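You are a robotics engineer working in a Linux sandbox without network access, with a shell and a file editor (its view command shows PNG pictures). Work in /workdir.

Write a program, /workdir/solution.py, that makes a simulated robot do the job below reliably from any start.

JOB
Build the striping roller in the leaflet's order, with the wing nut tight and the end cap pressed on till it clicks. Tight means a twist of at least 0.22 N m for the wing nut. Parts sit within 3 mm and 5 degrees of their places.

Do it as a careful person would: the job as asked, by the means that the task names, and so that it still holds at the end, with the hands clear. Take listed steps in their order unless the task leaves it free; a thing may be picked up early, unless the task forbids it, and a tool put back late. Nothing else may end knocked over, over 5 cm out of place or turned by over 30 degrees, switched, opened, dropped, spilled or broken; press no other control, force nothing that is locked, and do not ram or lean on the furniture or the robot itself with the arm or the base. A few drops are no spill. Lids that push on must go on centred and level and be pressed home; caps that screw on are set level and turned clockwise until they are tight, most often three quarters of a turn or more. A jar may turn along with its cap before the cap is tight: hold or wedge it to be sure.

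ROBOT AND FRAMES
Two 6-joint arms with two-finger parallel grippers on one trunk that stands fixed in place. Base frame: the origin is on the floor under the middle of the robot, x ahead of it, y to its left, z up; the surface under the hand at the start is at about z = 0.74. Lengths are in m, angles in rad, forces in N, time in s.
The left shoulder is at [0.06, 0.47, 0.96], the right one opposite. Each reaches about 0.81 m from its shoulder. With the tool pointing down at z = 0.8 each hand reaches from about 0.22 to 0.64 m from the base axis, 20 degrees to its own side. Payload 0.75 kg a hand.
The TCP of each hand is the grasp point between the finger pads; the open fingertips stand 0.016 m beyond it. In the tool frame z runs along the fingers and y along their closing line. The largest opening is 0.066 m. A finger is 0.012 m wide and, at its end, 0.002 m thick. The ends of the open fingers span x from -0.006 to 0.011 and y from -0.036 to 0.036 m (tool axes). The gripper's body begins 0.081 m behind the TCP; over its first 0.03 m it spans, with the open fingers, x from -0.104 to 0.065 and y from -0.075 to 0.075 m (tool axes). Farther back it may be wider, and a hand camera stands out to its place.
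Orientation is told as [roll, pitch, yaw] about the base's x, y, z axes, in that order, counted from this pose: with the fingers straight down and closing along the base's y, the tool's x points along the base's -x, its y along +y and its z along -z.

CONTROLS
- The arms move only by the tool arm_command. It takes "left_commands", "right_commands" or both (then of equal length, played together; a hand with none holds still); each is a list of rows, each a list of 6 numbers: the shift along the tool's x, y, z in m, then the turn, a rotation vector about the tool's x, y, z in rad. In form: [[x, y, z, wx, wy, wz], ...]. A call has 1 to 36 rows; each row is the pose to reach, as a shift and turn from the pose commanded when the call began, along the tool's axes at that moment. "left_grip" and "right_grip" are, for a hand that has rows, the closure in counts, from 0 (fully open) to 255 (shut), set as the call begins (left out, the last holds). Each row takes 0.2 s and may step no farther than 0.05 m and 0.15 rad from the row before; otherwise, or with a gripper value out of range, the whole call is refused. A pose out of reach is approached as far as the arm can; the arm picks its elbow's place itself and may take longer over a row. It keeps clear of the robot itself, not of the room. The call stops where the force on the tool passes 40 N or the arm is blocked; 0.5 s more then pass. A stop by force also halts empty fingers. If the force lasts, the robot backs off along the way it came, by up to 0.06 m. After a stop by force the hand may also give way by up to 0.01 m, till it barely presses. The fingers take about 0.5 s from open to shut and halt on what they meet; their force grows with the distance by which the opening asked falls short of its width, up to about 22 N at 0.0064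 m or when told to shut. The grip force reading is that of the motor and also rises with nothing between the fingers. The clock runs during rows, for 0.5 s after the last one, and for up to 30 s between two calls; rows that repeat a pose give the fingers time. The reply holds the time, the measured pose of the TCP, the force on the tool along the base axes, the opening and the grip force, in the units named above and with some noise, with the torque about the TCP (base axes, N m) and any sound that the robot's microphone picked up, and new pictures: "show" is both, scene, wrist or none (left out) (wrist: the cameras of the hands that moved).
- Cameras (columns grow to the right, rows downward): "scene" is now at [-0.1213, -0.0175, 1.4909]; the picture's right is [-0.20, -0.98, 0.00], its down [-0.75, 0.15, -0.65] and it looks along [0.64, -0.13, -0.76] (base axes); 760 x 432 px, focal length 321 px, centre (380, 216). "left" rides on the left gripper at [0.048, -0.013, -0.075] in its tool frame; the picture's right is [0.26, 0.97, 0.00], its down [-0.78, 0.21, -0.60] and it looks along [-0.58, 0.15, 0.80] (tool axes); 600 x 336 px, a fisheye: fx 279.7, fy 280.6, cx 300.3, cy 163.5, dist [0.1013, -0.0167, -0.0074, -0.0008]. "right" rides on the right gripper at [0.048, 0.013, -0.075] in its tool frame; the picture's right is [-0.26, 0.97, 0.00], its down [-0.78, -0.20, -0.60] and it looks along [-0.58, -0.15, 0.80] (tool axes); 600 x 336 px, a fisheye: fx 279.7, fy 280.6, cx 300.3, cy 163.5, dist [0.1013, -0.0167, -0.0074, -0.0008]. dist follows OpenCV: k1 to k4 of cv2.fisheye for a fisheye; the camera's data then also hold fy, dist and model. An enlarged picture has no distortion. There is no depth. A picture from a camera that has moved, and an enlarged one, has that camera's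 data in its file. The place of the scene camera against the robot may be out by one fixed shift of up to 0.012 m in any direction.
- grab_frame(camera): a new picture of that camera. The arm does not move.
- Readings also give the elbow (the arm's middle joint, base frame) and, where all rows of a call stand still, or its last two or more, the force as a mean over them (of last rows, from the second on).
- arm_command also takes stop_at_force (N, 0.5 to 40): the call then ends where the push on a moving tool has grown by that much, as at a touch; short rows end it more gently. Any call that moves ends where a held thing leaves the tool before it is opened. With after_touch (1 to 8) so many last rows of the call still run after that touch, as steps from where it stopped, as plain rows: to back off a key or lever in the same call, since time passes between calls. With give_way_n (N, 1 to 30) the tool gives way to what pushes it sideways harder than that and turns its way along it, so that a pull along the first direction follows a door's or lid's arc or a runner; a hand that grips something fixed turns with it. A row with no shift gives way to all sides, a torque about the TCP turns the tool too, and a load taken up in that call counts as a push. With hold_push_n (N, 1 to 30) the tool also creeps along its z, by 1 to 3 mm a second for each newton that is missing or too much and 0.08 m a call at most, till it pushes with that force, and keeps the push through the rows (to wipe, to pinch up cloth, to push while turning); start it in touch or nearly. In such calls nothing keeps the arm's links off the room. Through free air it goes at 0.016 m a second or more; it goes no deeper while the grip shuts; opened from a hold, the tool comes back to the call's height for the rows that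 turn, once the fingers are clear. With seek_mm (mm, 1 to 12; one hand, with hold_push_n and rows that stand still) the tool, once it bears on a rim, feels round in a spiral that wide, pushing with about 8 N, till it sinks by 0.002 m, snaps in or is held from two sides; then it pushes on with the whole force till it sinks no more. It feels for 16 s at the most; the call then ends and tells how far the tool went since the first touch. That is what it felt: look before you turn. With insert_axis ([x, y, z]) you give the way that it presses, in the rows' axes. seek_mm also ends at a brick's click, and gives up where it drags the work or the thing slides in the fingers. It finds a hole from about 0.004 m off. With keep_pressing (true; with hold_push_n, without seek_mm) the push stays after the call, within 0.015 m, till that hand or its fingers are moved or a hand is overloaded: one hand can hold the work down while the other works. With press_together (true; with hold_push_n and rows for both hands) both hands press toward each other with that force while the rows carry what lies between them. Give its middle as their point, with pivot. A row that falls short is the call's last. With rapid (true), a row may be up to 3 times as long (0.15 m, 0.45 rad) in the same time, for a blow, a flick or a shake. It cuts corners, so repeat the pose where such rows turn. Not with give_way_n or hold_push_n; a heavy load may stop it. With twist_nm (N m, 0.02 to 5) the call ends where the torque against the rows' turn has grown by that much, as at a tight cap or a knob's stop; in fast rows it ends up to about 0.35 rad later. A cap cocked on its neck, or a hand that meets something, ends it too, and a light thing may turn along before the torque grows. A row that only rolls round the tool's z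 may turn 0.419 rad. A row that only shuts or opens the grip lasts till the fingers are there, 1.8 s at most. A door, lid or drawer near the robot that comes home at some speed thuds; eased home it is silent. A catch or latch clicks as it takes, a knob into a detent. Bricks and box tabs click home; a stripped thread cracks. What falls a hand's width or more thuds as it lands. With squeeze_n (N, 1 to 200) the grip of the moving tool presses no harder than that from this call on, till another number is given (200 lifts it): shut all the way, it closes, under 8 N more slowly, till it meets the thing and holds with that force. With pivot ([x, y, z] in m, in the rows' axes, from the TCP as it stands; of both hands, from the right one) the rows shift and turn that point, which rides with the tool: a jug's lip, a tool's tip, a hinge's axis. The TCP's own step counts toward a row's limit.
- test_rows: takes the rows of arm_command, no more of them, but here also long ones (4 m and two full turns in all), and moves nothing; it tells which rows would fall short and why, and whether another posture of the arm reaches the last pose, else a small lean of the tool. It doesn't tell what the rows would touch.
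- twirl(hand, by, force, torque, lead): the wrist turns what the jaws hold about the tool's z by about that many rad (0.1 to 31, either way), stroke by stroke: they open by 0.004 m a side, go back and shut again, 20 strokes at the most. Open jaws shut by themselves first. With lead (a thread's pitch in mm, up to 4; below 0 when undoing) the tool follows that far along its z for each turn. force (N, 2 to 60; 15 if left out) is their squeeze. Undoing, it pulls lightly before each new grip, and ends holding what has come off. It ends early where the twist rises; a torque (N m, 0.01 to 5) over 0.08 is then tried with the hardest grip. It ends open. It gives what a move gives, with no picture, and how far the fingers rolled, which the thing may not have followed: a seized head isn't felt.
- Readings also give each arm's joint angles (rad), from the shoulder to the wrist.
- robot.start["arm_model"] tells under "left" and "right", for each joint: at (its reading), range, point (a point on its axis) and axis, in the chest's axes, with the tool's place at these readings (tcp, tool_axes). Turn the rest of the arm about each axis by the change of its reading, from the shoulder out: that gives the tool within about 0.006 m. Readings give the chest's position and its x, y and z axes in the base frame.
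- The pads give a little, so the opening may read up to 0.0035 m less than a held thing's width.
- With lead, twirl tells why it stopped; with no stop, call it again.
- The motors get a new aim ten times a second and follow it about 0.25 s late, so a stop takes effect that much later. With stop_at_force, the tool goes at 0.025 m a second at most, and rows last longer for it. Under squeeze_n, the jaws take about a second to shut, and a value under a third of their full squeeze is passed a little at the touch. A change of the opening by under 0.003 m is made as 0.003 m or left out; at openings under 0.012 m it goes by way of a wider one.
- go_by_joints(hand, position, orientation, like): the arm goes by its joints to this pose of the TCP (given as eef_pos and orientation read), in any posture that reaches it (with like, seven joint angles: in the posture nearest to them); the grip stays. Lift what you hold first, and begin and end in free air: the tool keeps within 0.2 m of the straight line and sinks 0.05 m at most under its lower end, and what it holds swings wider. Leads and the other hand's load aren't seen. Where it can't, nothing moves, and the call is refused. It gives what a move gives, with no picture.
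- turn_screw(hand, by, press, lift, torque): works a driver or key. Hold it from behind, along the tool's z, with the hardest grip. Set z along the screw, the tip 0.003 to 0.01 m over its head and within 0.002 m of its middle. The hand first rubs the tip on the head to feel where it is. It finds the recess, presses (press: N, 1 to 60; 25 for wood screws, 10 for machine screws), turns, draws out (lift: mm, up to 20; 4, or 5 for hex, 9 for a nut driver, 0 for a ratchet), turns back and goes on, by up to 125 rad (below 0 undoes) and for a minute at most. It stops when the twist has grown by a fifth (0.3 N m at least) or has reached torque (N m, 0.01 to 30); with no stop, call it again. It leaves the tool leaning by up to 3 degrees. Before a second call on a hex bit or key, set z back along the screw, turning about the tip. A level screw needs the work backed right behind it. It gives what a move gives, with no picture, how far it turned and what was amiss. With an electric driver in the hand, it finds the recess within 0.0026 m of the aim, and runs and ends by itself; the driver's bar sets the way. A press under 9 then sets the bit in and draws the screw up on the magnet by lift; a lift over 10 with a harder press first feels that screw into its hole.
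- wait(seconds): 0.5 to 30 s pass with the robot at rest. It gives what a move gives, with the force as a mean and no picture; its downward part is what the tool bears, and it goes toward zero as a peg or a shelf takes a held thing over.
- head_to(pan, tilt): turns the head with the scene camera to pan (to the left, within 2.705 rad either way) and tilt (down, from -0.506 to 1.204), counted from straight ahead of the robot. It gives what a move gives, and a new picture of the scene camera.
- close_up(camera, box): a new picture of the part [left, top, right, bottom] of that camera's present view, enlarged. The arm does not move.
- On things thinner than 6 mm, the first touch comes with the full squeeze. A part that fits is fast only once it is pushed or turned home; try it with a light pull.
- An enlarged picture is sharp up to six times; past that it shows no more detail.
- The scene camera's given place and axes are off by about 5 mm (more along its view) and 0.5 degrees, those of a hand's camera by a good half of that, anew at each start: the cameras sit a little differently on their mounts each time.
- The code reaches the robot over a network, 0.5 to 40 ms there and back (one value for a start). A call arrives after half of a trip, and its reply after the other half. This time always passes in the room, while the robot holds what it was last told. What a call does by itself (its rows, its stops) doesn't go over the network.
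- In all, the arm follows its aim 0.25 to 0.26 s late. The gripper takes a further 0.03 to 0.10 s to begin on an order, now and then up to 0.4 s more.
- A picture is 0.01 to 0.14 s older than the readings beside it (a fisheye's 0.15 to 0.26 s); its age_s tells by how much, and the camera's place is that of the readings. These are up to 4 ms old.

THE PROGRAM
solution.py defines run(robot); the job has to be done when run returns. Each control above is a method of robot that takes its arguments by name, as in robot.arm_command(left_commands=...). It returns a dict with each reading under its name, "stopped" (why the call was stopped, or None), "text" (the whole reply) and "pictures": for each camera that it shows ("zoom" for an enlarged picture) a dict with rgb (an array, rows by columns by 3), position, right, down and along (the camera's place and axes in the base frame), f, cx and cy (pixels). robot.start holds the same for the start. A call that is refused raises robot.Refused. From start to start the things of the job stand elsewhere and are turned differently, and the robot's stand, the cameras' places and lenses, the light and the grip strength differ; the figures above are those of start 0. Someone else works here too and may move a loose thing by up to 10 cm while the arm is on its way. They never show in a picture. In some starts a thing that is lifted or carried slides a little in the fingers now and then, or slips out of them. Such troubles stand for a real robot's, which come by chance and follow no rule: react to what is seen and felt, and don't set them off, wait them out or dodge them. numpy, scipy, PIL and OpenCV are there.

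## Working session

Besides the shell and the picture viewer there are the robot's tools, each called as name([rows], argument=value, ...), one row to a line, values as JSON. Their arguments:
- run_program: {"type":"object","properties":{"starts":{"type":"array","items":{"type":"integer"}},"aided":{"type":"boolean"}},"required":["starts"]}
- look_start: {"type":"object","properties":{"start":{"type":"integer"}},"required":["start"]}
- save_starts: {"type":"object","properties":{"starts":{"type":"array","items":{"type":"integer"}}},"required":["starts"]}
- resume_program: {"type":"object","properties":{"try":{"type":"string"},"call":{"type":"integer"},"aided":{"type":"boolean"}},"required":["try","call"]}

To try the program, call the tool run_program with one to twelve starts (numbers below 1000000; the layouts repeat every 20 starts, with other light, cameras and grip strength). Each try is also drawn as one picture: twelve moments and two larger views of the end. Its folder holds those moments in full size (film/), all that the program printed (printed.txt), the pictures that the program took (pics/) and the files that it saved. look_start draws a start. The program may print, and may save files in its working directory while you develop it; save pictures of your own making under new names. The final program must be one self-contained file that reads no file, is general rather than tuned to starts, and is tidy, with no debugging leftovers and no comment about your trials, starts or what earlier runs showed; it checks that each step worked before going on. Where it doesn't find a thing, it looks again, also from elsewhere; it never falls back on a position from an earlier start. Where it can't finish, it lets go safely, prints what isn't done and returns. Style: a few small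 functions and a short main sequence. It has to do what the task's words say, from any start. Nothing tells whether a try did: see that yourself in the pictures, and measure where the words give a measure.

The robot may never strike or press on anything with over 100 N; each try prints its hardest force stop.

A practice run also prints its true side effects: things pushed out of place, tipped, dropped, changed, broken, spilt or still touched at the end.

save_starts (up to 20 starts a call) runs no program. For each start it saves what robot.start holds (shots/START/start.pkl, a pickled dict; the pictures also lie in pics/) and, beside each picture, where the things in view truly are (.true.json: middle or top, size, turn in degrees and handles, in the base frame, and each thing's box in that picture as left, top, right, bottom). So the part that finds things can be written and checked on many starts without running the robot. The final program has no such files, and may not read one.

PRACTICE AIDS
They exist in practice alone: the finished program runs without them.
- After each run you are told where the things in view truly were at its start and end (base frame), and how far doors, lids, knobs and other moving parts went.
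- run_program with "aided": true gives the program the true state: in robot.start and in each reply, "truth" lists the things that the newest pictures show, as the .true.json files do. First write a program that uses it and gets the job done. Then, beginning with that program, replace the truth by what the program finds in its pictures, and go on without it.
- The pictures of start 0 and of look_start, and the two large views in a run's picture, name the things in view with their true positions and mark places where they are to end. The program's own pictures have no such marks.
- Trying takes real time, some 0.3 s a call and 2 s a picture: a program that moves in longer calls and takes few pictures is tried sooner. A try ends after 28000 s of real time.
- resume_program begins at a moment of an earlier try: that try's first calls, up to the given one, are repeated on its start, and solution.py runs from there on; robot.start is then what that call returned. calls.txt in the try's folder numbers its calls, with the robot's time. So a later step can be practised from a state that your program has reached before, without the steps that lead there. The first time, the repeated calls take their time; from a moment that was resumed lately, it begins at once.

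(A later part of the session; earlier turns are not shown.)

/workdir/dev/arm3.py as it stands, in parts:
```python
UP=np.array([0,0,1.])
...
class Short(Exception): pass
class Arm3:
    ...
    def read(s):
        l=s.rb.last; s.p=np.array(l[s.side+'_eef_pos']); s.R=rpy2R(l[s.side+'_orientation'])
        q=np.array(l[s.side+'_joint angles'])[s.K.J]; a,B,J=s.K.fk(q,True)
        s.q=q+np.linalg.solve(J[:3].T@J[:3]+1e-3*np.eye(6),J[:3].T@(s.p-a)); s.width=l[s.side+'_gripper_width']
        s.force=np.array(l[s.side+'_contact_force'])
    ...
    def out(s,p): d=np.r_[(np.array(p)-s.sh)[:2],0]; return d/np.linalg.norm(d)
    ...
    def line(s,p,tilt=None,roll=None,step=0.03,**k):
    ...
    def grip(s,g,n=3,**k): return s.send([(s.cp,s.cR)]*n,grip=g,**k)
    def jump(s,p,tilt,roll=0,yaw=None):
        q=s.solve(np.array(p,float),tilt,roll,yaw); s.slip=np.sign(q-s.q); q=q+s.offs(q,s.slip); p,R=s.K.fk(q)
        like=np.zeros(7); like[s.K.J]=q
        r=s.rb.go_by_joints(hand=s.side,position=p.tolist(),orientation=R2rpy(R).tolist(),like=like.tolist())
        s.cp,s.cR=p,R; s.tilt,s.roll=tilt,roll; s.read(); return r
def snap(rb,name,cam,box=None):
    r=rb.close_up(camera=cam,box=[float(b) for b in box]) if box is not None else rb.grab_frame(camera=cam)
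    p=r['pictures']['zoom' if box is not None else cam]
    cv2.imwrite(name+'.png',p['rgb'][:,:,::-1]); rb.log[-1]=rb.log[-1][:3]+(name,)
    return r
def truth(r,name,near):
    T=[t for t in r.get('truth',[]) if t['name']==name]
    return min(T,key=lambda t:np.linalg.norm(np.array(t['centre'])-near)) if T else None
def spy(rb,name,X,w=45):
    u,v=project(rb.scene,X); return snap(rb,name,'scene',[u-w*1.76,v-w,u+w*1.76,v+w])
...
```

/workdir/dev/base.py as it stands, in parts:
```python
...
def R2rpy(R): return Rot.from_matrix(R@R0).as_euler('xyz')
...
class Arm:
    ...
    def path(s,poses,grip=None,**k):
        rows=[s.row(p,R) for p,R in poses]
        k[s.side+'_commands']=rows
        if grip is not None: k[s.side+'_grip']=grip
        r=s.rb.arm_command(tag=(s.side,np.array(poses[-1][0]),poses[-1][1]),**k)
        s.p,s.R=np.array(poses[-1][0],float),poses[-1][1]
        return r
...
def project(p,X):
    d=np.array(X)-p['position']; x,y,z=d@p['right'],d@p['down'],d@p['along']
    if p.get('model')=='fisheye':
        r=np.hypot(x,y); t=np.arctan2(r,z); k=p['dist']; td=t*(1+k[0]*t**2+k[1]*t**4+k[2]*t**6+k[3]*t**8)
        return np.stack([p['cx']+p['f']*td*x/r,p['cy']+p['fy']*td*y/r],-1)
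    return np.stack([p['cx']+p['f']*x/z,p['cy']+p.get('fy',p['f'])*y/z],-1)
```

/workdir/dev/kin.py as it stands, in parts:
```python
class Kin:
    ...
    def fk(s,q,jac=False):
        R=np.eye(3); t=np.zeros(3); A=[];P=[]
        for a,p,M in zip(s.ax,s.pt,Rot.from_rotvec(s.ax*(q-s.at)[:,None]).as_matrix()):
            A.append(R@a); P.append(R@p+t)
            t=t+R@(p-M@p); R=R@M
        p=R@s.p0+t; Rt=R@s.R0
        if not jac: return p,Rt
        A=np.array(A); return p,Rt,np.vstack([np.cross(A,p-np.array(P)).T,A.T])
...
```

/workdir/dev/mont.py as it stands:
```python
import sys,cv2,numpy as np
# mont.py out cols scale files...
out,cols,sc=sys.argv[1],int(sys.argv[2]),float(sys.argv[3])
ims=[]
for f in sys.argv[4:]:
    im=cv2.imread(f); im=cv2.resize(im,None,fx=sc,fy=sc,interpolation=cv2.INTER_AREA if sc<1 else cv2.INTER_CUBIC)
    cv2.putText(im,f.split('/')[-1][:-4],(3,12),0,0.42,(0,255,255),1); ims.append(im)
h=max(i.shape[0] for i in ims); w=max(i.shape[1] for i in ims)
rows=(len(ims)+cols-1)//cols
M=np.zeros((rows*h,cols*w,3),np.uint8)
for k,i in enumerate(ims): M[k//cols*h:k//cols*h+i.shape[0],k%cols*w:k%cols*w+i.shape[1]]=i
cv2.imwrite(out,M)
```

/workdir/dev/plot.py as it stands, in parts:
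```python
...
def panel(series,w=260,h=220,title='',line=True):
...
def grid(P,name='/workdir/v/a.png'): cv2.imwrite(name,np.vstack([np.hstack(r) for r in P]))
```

run_program(starts=[1], aided=true)

```text
start 1: the program ran to its end; ended at 143 s after 138 calls; force stops 0; side effects: none; picture: runs/014_start1/film.png
truly, at the start (base frame, m): end disc middle [0.541, 0.181, 0.756], turned -135.0 degrees; narrow foam ring middle [0.658, 0.191, 0.757], turned -135.0 degrees; short spacer middle [0.59, 0.23, 0.756], turned -135.0 degrees; narrow foam ring middle [0.714, 0.248, 0.757], turned -135.0 degrees; long spacer middle [0.336, -0.025, 0.76], turned -135.0 degrees; wide foam ring middle [0.318, -0.148, 0.765], turned -135.0 degrees; long spacer middle [0.29, -0.071, 0.76], turned -135.0 degrees; narrow foam ring middle [0.375, -0.092, 0.757], turned -135.0 degrees; short spacer middle [0.636, 0.276, 0.756], turned -135.0 degrees; narrow foam ring middle [0.689, 0.329, 0.757], turned -135.0 degrees; end disc middle [0.385, 0.025, 0.756], turned -135.0 degrees; wing nut middle [0.488, 0.127, 0.76], turned -135.0 degrees; end cap middle [0.431, 0.071, 0.76], turned -135.0 degrees; roller frame middle [0.541, -0.102, 0.84], turned -135.0 degrees; roller parts board middle [0.544, 0.021, 0.789], turned -135.0 degrees
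truly, at the end (base frame, m): end disc middle [0.541, 0.181, 0.756], turned -135.0 degrees; narrow foam ring middle [0.658, 0.191, 0.757], turned -135.0 degrees; short spacer middle [0.59, 0.23, 0.756], turned -135.0 degrees; narrow foam ring middle [0.714, 0.248, 0.757], turned -135.0 degrees; long spacer middle [0.336, -0.025, 0.76], turned -135.0 degrees; wide foam ring middle [0.318, -0.148, 0.765], turned -135.0 degrees; long spacer middle [0.29, -0.071, 0.76], turned -135.0 degrees; narrow foam ring middle [0.375, -0.092, 0.757], turned -135.0 degrees; short spacer middle [0.636, 0.276, 0.756], turned -135.0 degrees; narrow foam ring middle [0.689, 0.329, 0.757], turned -135.0 degrees; end disc middle [0.385, 0.025, 0.756], turned -135.0 degrees; wing nut middle [0.488, 0.127, 0.76], turned -135.0 degrees; end cap middle [0.431, 0.071, 0.76], turned -135.0 degrees; roller frame middle [0.541, -0.103, 0.84], turned -135.0 degrees; roller parts board middle [0.544, 0.021, 0.789], turned -135.0 degrees; striping roller leaflet middle [1.005, 0.007, 0.873], turned -145.0 degrees
[2.0, 4.0, 5.1, 5.9, 6.6, 7.3, 8.1, 8.8, 9.5, 10.3]
```

```bash
cd /workdir; cat > /tmp/a.py <<'E'
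import sys; sys.path.insert(0,'dev')
exec(open('dev/base.py').read()); exec(open('dev/kin.py').read()); from plot import *
st,log=pickle.load(open(sys.argv[1]+'/log.pkl','rb')); print(len(log))
K=Kin(st,'left'); P=[]
for tag in ('j3','j4','j1','j0','d3','d4','d1','d0'):
    L=[x for x in log if x[3] is not None and x[3][0]==tag]
    C=np.array([x[3][1] for x in L]); M=np.array([np.array(x[2]['left_joint angles'])[K.J] for x in L]); p=np.array([x[2]['left_eef_pos'] for x in L]); pc=np.array([K.fk(q)[0] for q in C])
    u=pc[0]-K.pt[1]; u[2]=0; u/=np.linalg.norm(u); B=np.array([u,[-u[1],u[0],0],[0,0,1]]); n=np.arange(len(L))
    P.append([panel([(n,1000*(C[:,j]-C[0,j])),(n,1000*(M[:,j]-C[0,j]))],w=190,h=125,title=f'{tag} j{j}') for j in range(5)]+[panel([(n,1000*(pc-pc[0])@b),(n,1000*(p-pc[0])@b)],w=190,h=125,title=t) for t,b in zip('rlz',B)])
grid(P)
E
python3 /tmp/a.py runs/014_start1
```

```text
138
```

View /workdir/v/a.png

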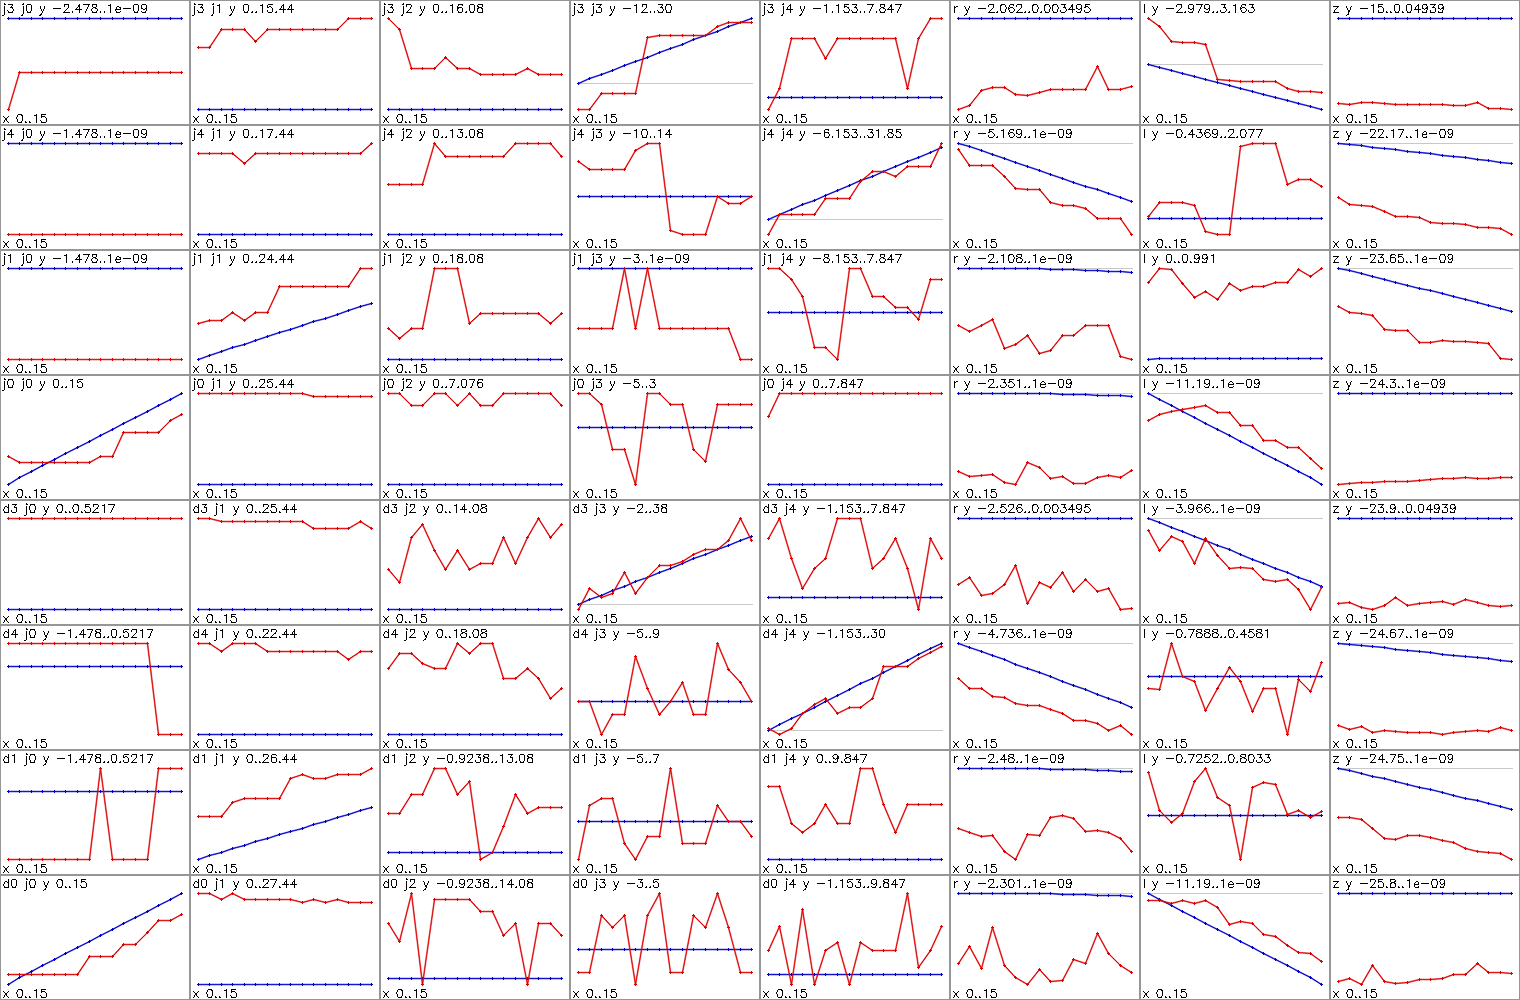

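```bash
cd /workdir; python3 - <<'E'
import json,glob
for s in range(20):
    o=None
    for f in sorted(glob.glob(f'shots/{s}/pics/*.true.json')):
        d=json.load(open(f)); d=d if isinstance(d,list) else d.get('things',d)
        for t in d:
            if 'leaflet' in t['name']: o=(t.get('centre') or t.get('middle'),t.get('yaw'))
    print(s,o,end='; ')
E
grep -l "range(15)" runs/*/solution.py; cat > /tmp/b.py <<'E'
exec(open('dev/base.py').read()); exec(open('dev/kin.py').read())
st,log=pickle.load(open('runs/008_start1/log.pkl','rb'))
np.set_printoptions(precision=1,floatmode='fixed')
for n,k,r,t in log[-22:]:
    c=R2rpy(t[2]); m=np.array(r['left_orientation']); print(c*1000,m*1000,(np.array(r['left_eef_pos'])-t[1])*1000, np.array(r['left_joint angles'])[[0,1,3,4,5,6]]*1000)
E
python3 /tmp/b.py
```

```text
0 None; 1 None; 2 None; 3 None; 4 None; 5 None; 6 None; 7 None; 8 None; 9 None; 10 None; 11 None; 12 None; 13 None; 14 None; 15 None; 16 None; 17 None; 18 None; 19 None; runs/007_start1/solution.py
runs/008_start1/solution.py
[  -2.7 -174.5 -333.2] [  -7.0 -146.0 -335.0] [  1.3  -2.8 -12.8] [ 419.0  155.0 1625.0   -5.0 1215.0   82.0]
[  -2.9 -174.5 -332.0] [  -9.0 -152.0 -330.0] [  0.5  -2.2 -11.7] [ 417.0  147.0 1634.0   -5.0 1210.0   87.0]
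[  -3.2 -174.5 -330.8] [  -2.0 -150.0 -332.0] [  0.2  -1.3 -12.2] [ 419.0  148.0 1634.0  -12.0 1211.0   89.0]
[  -3.4 -174.5 -329.6] [  -3.0 -153.0 -332.0] [  1.5  -1.9 -11.6] [ 419.0  150.0 1630.0  -10.0 1211.0   89.0]
[  -3.6 -174.5 -328.4] [  -3.0 -151.0 -327.0] [  1.1  -1.9 -11.8] [ 419.0  150.0 1630.0  -10.0 1211.0   94.0]
[  -3.8 -174.5 -327.1] [   0.0 -150.0 -332.0] [  1.9  -0.9 -11.9] [ 417.0  152.0 1627.0  -14.0 1213.0   87.0]
[  -4.0 -174.5 -325.9] [  -2.0 -148.0 -328.0] [  1.1  -1.7 -12.4] [ 419.0  152.0 1628.0  -12.0 1213.0   93.0]
[  -4.0 -174.5 -325.9] [  -9.0 -147.0 -326.0] [  1.1  -1.6 -12.4] [ 415.0  152.0 1628.0   -5.0 1215.0   89.0]
[  -4.0 -174.5 -325.9] [  -7.0 -154.0 -330.0] [  1.1  -2.7 -11.5] [ 419.0  150.0 1630.0   -9.0 1210.0   91.0]
[  -4.0 -174.5 -325.9] [  -7.0 -154.0 -323.0] [  1.2  -2.8 -12.4] [ 419.0  150.0 1632.0   -9.0 1208.0   98.0]
[  -4.0 -174.5 -325.9] [  -9.0 -150.0 -326.0] [  1.2  -1.4 -12.4] [ 415.0  150.0 1630.0   -5.0 1211.0   89.0]
[  -4.0 -174.5 -325.9] [  -9.0 -156.0 -321.0] [  0.9  -2.9 -12.2] [ 419.0  148.0 1632.0   -7.0 1206.0   98.0]
[  -4.0 -174.5 -325.9] [  -7.0 -154.0 -323.0] [  2.0  -2.5 -12.0] [ 417.0  152.0 1628.0   -7.0 1210.0   96.0]
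[  -4.0 -174.5 -325.9] [  -3.0 -147.0 -330.0] [ -0.4  -0.7 -12.4] [ 417.0  148.0 1632.0  -10.0 1216.0   91.0]
[  -4.0 -174.5 -325.9] [  -2.0 -152.0 -328.0] [  0.9  -1.7 -11.7] [ 419.0  148.0 1630.0  -12.0 1213.0   94.0]
[  -4.0 -174.5 -325.9] [  -7.0 -148.0 -326.0] [  0.5  -1.6 -11.9] [ 417.0  148.0 1630.0   -7.0 1215.0   93.0]
[  -4.0 -174.5 -325.9] [  -7.0 -152.0 -326.0] [  1.4  -3.1 -12.4] [ 419.0  154.0 1627.0   -7.0 1211.0   94.0]
[  -4.0 -174.5 -325.9] [   0.0 -152.0 -332.0] [  1.8  -0.5 -12.8] [ 417.0  152.0 1630.0  -14.0 1210.0   89.0]
[  -4.0 -174.5 -325.9] [  -3.0 -150.0 -330.0] [  1.6  -2.3 -12.0] [ 419.0  152.0 1627.0  -10.0 1213.0   93.0]
[  -4.0 -174.5 -325.9] [  -9.0 -152.0 -323.0] [  0.9  -2.5 -12.2] [ 419.0  150.0 1632.0   -5.0 1210.0   96.0]
[  -4.0 -174.5 -325.9] [  -9.0 -152.0 -325.0] [  1.5  -2.1 -12.1] [ 417.0  152.0 1628.0   -7.0 1211.0   94.0]
[  -4.0 -174.5 -325.9] [  -7.0 -146.0 -321.0] [  0.9  -2.6 -12.7] [ 419.0  152.0 1627.0   -7.0 1215.0   99.0]
```

```bash
cd /workdir/dev; cat > t2.py <<'E'
AX=np.array([0.6069,-0.0384,0.927]); TILT=45
ORDER=['end disc','narrow foam ring','short spacer','narrow foam ring','long spacer','wide foam ring','long spacer','narrow foam ring','short spacer','narrow foam ring','end disc']
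H={'end disc':.008,'narrow foam ring':.011,'short spacer':.009,'long spacer':.016,'wide foam ring':.026,'wing nut':0.017,'end cap':0.016}
HOME={'left':[0.42,0.30,0.97],'right':[0.36,-0.22,0.97]}; SPOT=np.array([0.40,0.02,0.756])
ZB={}
def free(r,name):
    return [t for t in r['truth'] if t['name']==name and np.linalg.norm(np.array(t['centre'])[:2]-AX[:2])>0.02]
def stack(rb): return sorted([(t['centre'][2],t['name'],t['centre'][:2],t['tilt'],t['yaw']) for t in rb.grab_frame(camera='scene')['truth'] if np.linalg.norm(np.array(t['centre'])[:2]-AX[:2])<0.02])
def touch(A,g):
    for k in range(14):
        z=0.783-0.002*k; A.line(np.r_[g[:2],z])
        if A.p[2]-z>0.003: break
    ZB[A.side]=A.p[2]+0.002; print('touch',A.side,A.p[2],k)
BOX=[190,0,410,220]
def pick(rb,A,name,c,n,ahead=0.005):
    for k in range(4):
        u=A.out(c); g=np.r_[(c-ahead*u)[:2],ZB.get(A.side,0.78)]
        A.line(np.r_[(g-0.015*u)[:2],max(A.p[2]-0.05,0.87)],TILT,step=0.04)
        if k==0: snap(rb,f'{n}_h',A.side)
        A.line(g-0.015*u+0.035*UP)
        r=snap(rb,f'{n}_a{k}',A.side,BOX); t=truth(r,name,c); c2=np.array(t['centre'])
        if np.linalg.norm(c2-c)<0.002: break
        print('moved',c,c2); c=c2; A.line(A.p+0.06*UP)
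        if np.linalg.norm((c-A.sh)[:2])>0.715: return False
    if A.side not in ZB: touch(A,g); g[2]=ZB[A.side]; A.line(g+0.006*UP)
    else: A.line(g+0.004*UP)
    A.line(g); snap(rb,f'{n}_b',A.side,BOX)
    A.grip(255,5); A.z=A.p[2]
    A.line(A.p+0.08*UP); r=snap(rb,f'{n}_d',A.side,BOX); t=truth(r,name,A.p); d=(t['centre']-A.p)*1000
    print(n,name,A.side,'width',A.width,'held',np.round([d@u,d@np.cross(UP,u),d[2]],1),t['tilt'])
    return A.width>0.005
def relay(rb,L,name,c,n):
    if not pick(rb,L,name,c,f'{n}L'): L.grip(0); return
    g=SPOT-0.008*L.out(SPOT); L.line(np.r_[g[:2],0.85]); L.line(np.r_[g[:2],L.z]); L.grip(0,4); L.line(L.p+0.08*UP); L.line(HOME['left'],step=0.04)
def fetch(rb,L,R,name,n):
    for k in range(5):
        c=np.array(min(free(rb.grab_frame(camera='scene'),name),key=lambda t:np.linalg.norm(np.array(t['centre'])-R.sh))['centre'])
        if np.linalg.norm((c-R.sh)[:2])>0.70: R.line(HOME['right'],step=0.04); relay(rb,L,name,c,f'{n}_{k}'); continue
        if pick(rb,R,name,c,f'{n}_{k}R'): return
        R.grip(0)
    raise Short('fetch')
def both(rb,name,cam='left',X=AX,w=50):
    p=rb.grab_frame(camera=cam)['pictures'][cam]; u,v=project(p,X); return snap(rb,name,cam,[u-w,v-w,u+w,v+w])
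def thread(rb,A,name,n,depth=0.016):
    h=H[name]; u=A.out(AX); B=np.array([u,np.cross(UP,u),UP])
    A.line(np.r_[A.p[:2],0.975],step=0.04); A.line(AX-0.008*u+0.032*UP); rng=np.random.default_rng(len(rb.log)); ax=AX.copy()
    for j in range(10):
        for k in range(4):
            t=truth(rb.grab_frame(camera=A.side),name,A.p); e=ax+(h/2+0.003)*UP-t['centre']
            if np.abs(e[:2]).max()<0.0008 and abs(e[2])<0.0016: break
            if np.linalg.norm(e)>0.04: raise Short('lost')
            A.line(A.p+e)
        snap(rb,f'{n}_e{j}',A.side,[225,10,375,160]); g=A.p.copy(); c0=np.array(t['centre'])
        A.line(g-0.010*UP,step=0.003); r=snap(rb,f'{n}_f{j}',A.side,[225,10,375,160]); t=truth(r,name,A.p)
        print('  peck',j,k,np.round(B@(c0-AX)*1000,1),np.round(B@(t['centre']-AX-h/2*UP)*1000,1),np.round(B@(A.p-g)*1000,1),t['tilt'],truth(r,'roller frame',AX)['centre'])
        if t['centre'][2]-h/2<AX[2]-0.0025: break
        A.line(g+0.002*UP); ax=AX+np.r_[rng.uniform(-1,1,2)*0.001*min(1+j/2,2),0]
    else: raise Short('peck')
    if depth: A.line(A.p-depth*UP,step=0.004); snap(rb,f'{n}_g',A.side,[225,10,375,160])
def letgo(rb,A,n):
    A.grip(0,4); A.line(A.p-0.04*A.out(AX)+0.05*UP); snap(rb,f'{n}_k',A.side); print('  let go',stack(rb)[-1:])
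def setup(rb,head=True):
    L=Arm3(rb,'left'); R=Arm3(rb,'right')
    R.jump(HOME['right'],TILT); L.jump(HOME['left'],TILT)
    rb.scene=rb.head_to(pan=0.0,tilt=0.75)['pictures']['scene']
    return L,R
E
cat > e9.py <<'E'
def main(rb):
    L,R=setup(rb)
    for n,name in enumerate(ORDER):
        fetch(rb,L,R,name,n); thread(rb,R,name,n); letgo(rb,R,n); R.line(HOME['right'],step=0.04)
    print(stack(rb),len(rb.log)); spy(rb,'end',AX-0.05*UP)
E
cat base.py kin.py arm3.py t2.py e9.py > ../solution.py
```

```text
(no output)
```

run_program(starts=[0], aided=true)

```text
start 0: the program ran to its end; ended at 74 s after 71 calls; force stops 0; side effects: none; picture: runs/015_start0/film.png
truly, at the start (base frame, m): end disc middle [0.541, 0.181, 0.756], turned -135.0 degrees; narrow foam ring middle [0.658, 0.191, 0.757], turned -135.0 degrees; short spacer middle [0.59, 0.23, 0.756], turned -135.0 degrees; narrow foam ring middle [0.714, 0.248, 0.757], turned -135.0 degrees; long spacer middle [0.336, -0.025, 0.76], turned -135.0 degrees; wide foam ring middle [0.318, -0.148, 0.765], turned -135.0 degrees; long spacer middle [0.29, -0.071, 0.76], turned -135.0 degrees; narrow foam ring middle [0.375, -0.092, 0.757], turned -135.0 degrees; short spacer middle [0.636, 0.276, 0.756], turned -135.0 degrees; narrow foam ring middle [0.689, 0.329, 0.757], turned -135.0 degrees; end disc middle [0.385, 0.025, 0.756], turned -135.0 degrees; wing nut middle [0.488, 0.127, 0.76], turned -135.0 degrees; end cap middle [0.431, 0.071, 0.76], turned -135.0 degrees; roller frame middle [0.541, -0.102, 0.84], turned -135.0 degrees; roller parts board middle [0.544, 0.021, 0.789], turned -135.0 degrees
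truly, at the end (base frame, m): end disc middle [0.541, 0.181, 0.756], turned -135.0 degrees; narrow foam ring middle [0.658, 0.191, 0.757], turned -135.0 degrees; short spacer middle [0.59, 0.23, 0.756], turned -135.0 degrees; narrow foam ring middle [0.714, 0.248, 0.757], turned -135.0 degrees; long spacer middle [0.336, -0.025, 0.76], turned -135.0 degrees; wide foam ring middle [0.318, -0.148, 0.765], turned -135.0 degrees; long spacer middle [0.29, -0.071, 0.76], turned -135.0 degrees; narrow foam ring middle [0.375, -0.092, 0.757], turned -135.0 degrees; short spacer middle [0.636, 0.276, 0.756], turned -135.0 degrees; narrow foam ring middle [0.689, 0.329, 0.757], turned -135.0 degrees; end disc middle [0.38, 0.027, 0.756], turned -124.0 degrees; wing nut middle [0.488, 0.127, 0.76], turned -135.0 degrees; end cap middle [0.431, 0.071, 0.76], turned -135.0 degrees; roller parts board middle [0.544, 0.021, 0.789], turned -135.0 degrees; roller frame middle [0.541, -0.102, 0.84], turned -135.0 degrees
touch right 0.7728 7
0_0R end disc right width 0.0 held [  5.6   0.7 -98.4] 0
0_1R end disc right width 0.0 held [  4.4   2.4 -96.9] 0
0_2R end disc right width 0.0 held [  4.4   2.8 -98.7] 0
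0_3R end disc right width 0.0 held [   2.9    3.9 -100.1] 0
0_4R end disc right width 0.0 held [  2.6   0.6 -98.5] 0
SHORT fetch
```

```bash
cd /workdir; r=runs/015_start0; python3 dev/mont.py v/a.png 4 0.7 $r/0_0R_[abd]*.png $r/0_1R_b.png; python3 - <<'E'
import pickle
st,log=pickle.load(open('runs/015_start0/log.pkl','rb'))
for n,k,r,t in log[:26]:
    if n=='arm_command': print(r['right_eef_pos'],t[1].round(4),r['right_contact_force'],r['right_joint angles'],r['right_gripper_width'])
E
```

```text
[0.3727, 0.007, 0.9188] [0.3749 0.0132 0.9288] [-4.2, -6.4, 0.1] [0.991, 0.4, 0.0, 1.709, 0.0, 0.25, 0.002] 0.0659
[0.3747, 0.0088, 0.8147] [0.3761 0.0114 0.8206] [-0.1, -1.1, 3.0] [0.99, 0.616, 0.0, 1.751, 0.026, -0.009, -0.024] 0.0659
[0.3821, 0.0185, 0.7809] [0.3846 0.0264 0.7907] [-3.0, -5.1, 3.3] [0.99, 0.724, 0.0, 1.681, 0.115, -0.045, -0.113] 0.0659
[0.3818, 0.0194, 0.779] [0.3842 0.0267 0.7887] [-3.8, -5.5, 3.9] [0.991, 0.73, 0.0, 1.679, 0.133, -0.047, -0.129] 0.0659
[0.3817, 0.02, 0.7782] [0.3873 0.0247 0.7867] [-3.4, -3.6, 3.1] [0.991, 0.733, 0.0, 1.677, 0.089, -0.051, -0.091] 0.0659
[0.3816, 0.0198, 0.7751] [0.3873 0.0247 0.7846] [-4.4, -4.7, 3.6] [0.991, 0.74, 0.0, 1.677, 0.052, -0.054, -0.054] 0.0659
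[0.3821, 0.0191, 0.7734] [0.3873 0.0247 0.7826] [-4.5, -4.4, 3.4] [0.99, 0.744, 0.0, 1.676, 0.028, -0.058, -0.033] 0.0659
[0.3829, 0.0193, 0.7734] [0.3852 0.0261 0.7806] [-2.1, -3.5, 4.4] [0.99, 0.745, 0.0, 1.676, 0.061, -0.065, -0.061] 0.0659
[0.3822, 0.0214, 0.7731] [0.3838 0.027  0.7786] [-3.3, -5.2, 5.6] [0.991, 0.749, 0.0, 1.672, 0.009, -0.068, -0.017] 0.0659
[0.3834, 0.0229, 0.7728] [0.3859 0.0256 0.7765] [-2.6, -4.3, 6.1] [0.99, 0.754, 0.0, 1.667, -0.021, -0.073, 0.007] 0.0659
[0.3819, 0.0218, 0.781] [0.3856 0.0263 0.8027] [2.9, 6.8, -5.9] [0.99, 0.73, 0.0, 1.672, -0.077, -0.045, 0.073] 0.0659
[0.3817, 0.0203, 0.7735] [0.3836 0.022  0.7784] [0.0, 0.6, 3.0] [0.99, 0.745, 0.0, 1.674, -0.037, -0.061, 0.03] 0.0659
[0.383, 0.0204, 0.7737] [0.3836 0.022  0.7784] [0.4, 0.0, 1.5] [0.99, 0.747, 0.0, 1.672, 0.052, -0.063, -0.052] 0.0
[0.3845, 0.0199, 0.8544] [0.389  0.0258 0.8802] [2.0, 2.7, -5.2] [0.986, 0.564, 0.0, 1.677, 0.009, 0.113, -0.009] 0.0
[0.3838, 0.0197, 0.8549] [0.389  0.0258 0.8802] [1.7, 3.1, -4.2] [0.984, 0.564, 0.0, 1.676, 0.035, 0.117, -0.038] 0.0659
[0.3759, 0.0093, 0.8702] [0.376  0.0119 0.8901] [5.3, 7.0, -4.3] [0.988, 0.497, 0.0, 1.731, -0.009, 0.129, 0.007] 0.0659
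```

View /workdir/v/a.png

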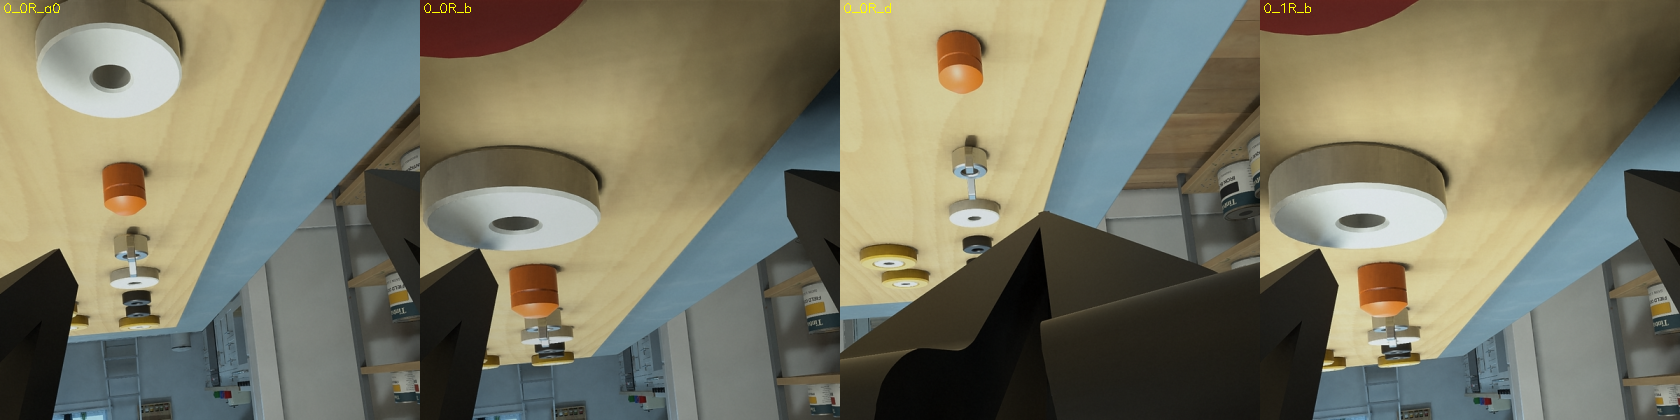

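```bash
cd /workdir/dev; cat > e10.py <<'E'
def zoom(rb,name,cam,X,w,full):
    u,v=project(full,X); H,W=full['rgb'].shape[:2]; u=np.clip(u,w,W-w); v=np.clip(v,w,H-w)
    return snap(rb,name,cam,[u-w,v-w,u+w,v+w])
def main(rb):
    L=Arm3(rb,'left'); R=Arm3(rb,'right')
    R.jump([0.42,-0.42,1.0],TILT); L.jump([0.42,0.46,1.0],TILT)
    r=rb.head_to(pan=0.0,tilt=0.80); rb.scene=r['pictures']['scene']; r=snap(rb,'scene','scene'); T=r['truth']
    snap(rb,'scene2','scene',[190,105,570,321])
    get=lambda n,near:np.array(truth(r,n,np.array(near))['centre'])
    for A,items in ((L,[('narrow foam ring',[.69,.33,0]),('short spacer',[.59,.23,0]),('end disc',[.54,.18,0]),('wing nut',[0,0,0])]),(R,[('wide foam ring',[0,0,0]),('long spacer',[.29,-.07,0]),('end disc',[.38,0,0]),('end cap',[0,0,0])])):
        for n,near in items:
            c=get(n,near); A.line(np.r_[(c-0.06*A.out(c))[:2],0.87],step=0.04); A.line(np.r_[(c-0.06*A.out(c))[:2],0.825])
            nm=A.side[0]+'_'+n.split()[0]+n.split()[1]; full=snap(rb,nm+'_full',A.side)['pictures'][A.side]; zoom(rb,nm,A.side,c,100,full); A.line(A.p+0.05*UP)
        if A is L: L.line([0.42,0.46,1.0],step=0.04)
    R.line([0.45,-0.05,0.99],step=0.04); R.line(AX-0.06*R.out(AX)+0.04*UP)
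    full=snap(rb,'r_axle_full','right')['pictures']['right']; zoom(rb,'r_axle','right',AX,100,full)
E
cat base.py kin.py arm3.py t2.py e10.py > ../solution.py
```

```text
(no output)
```

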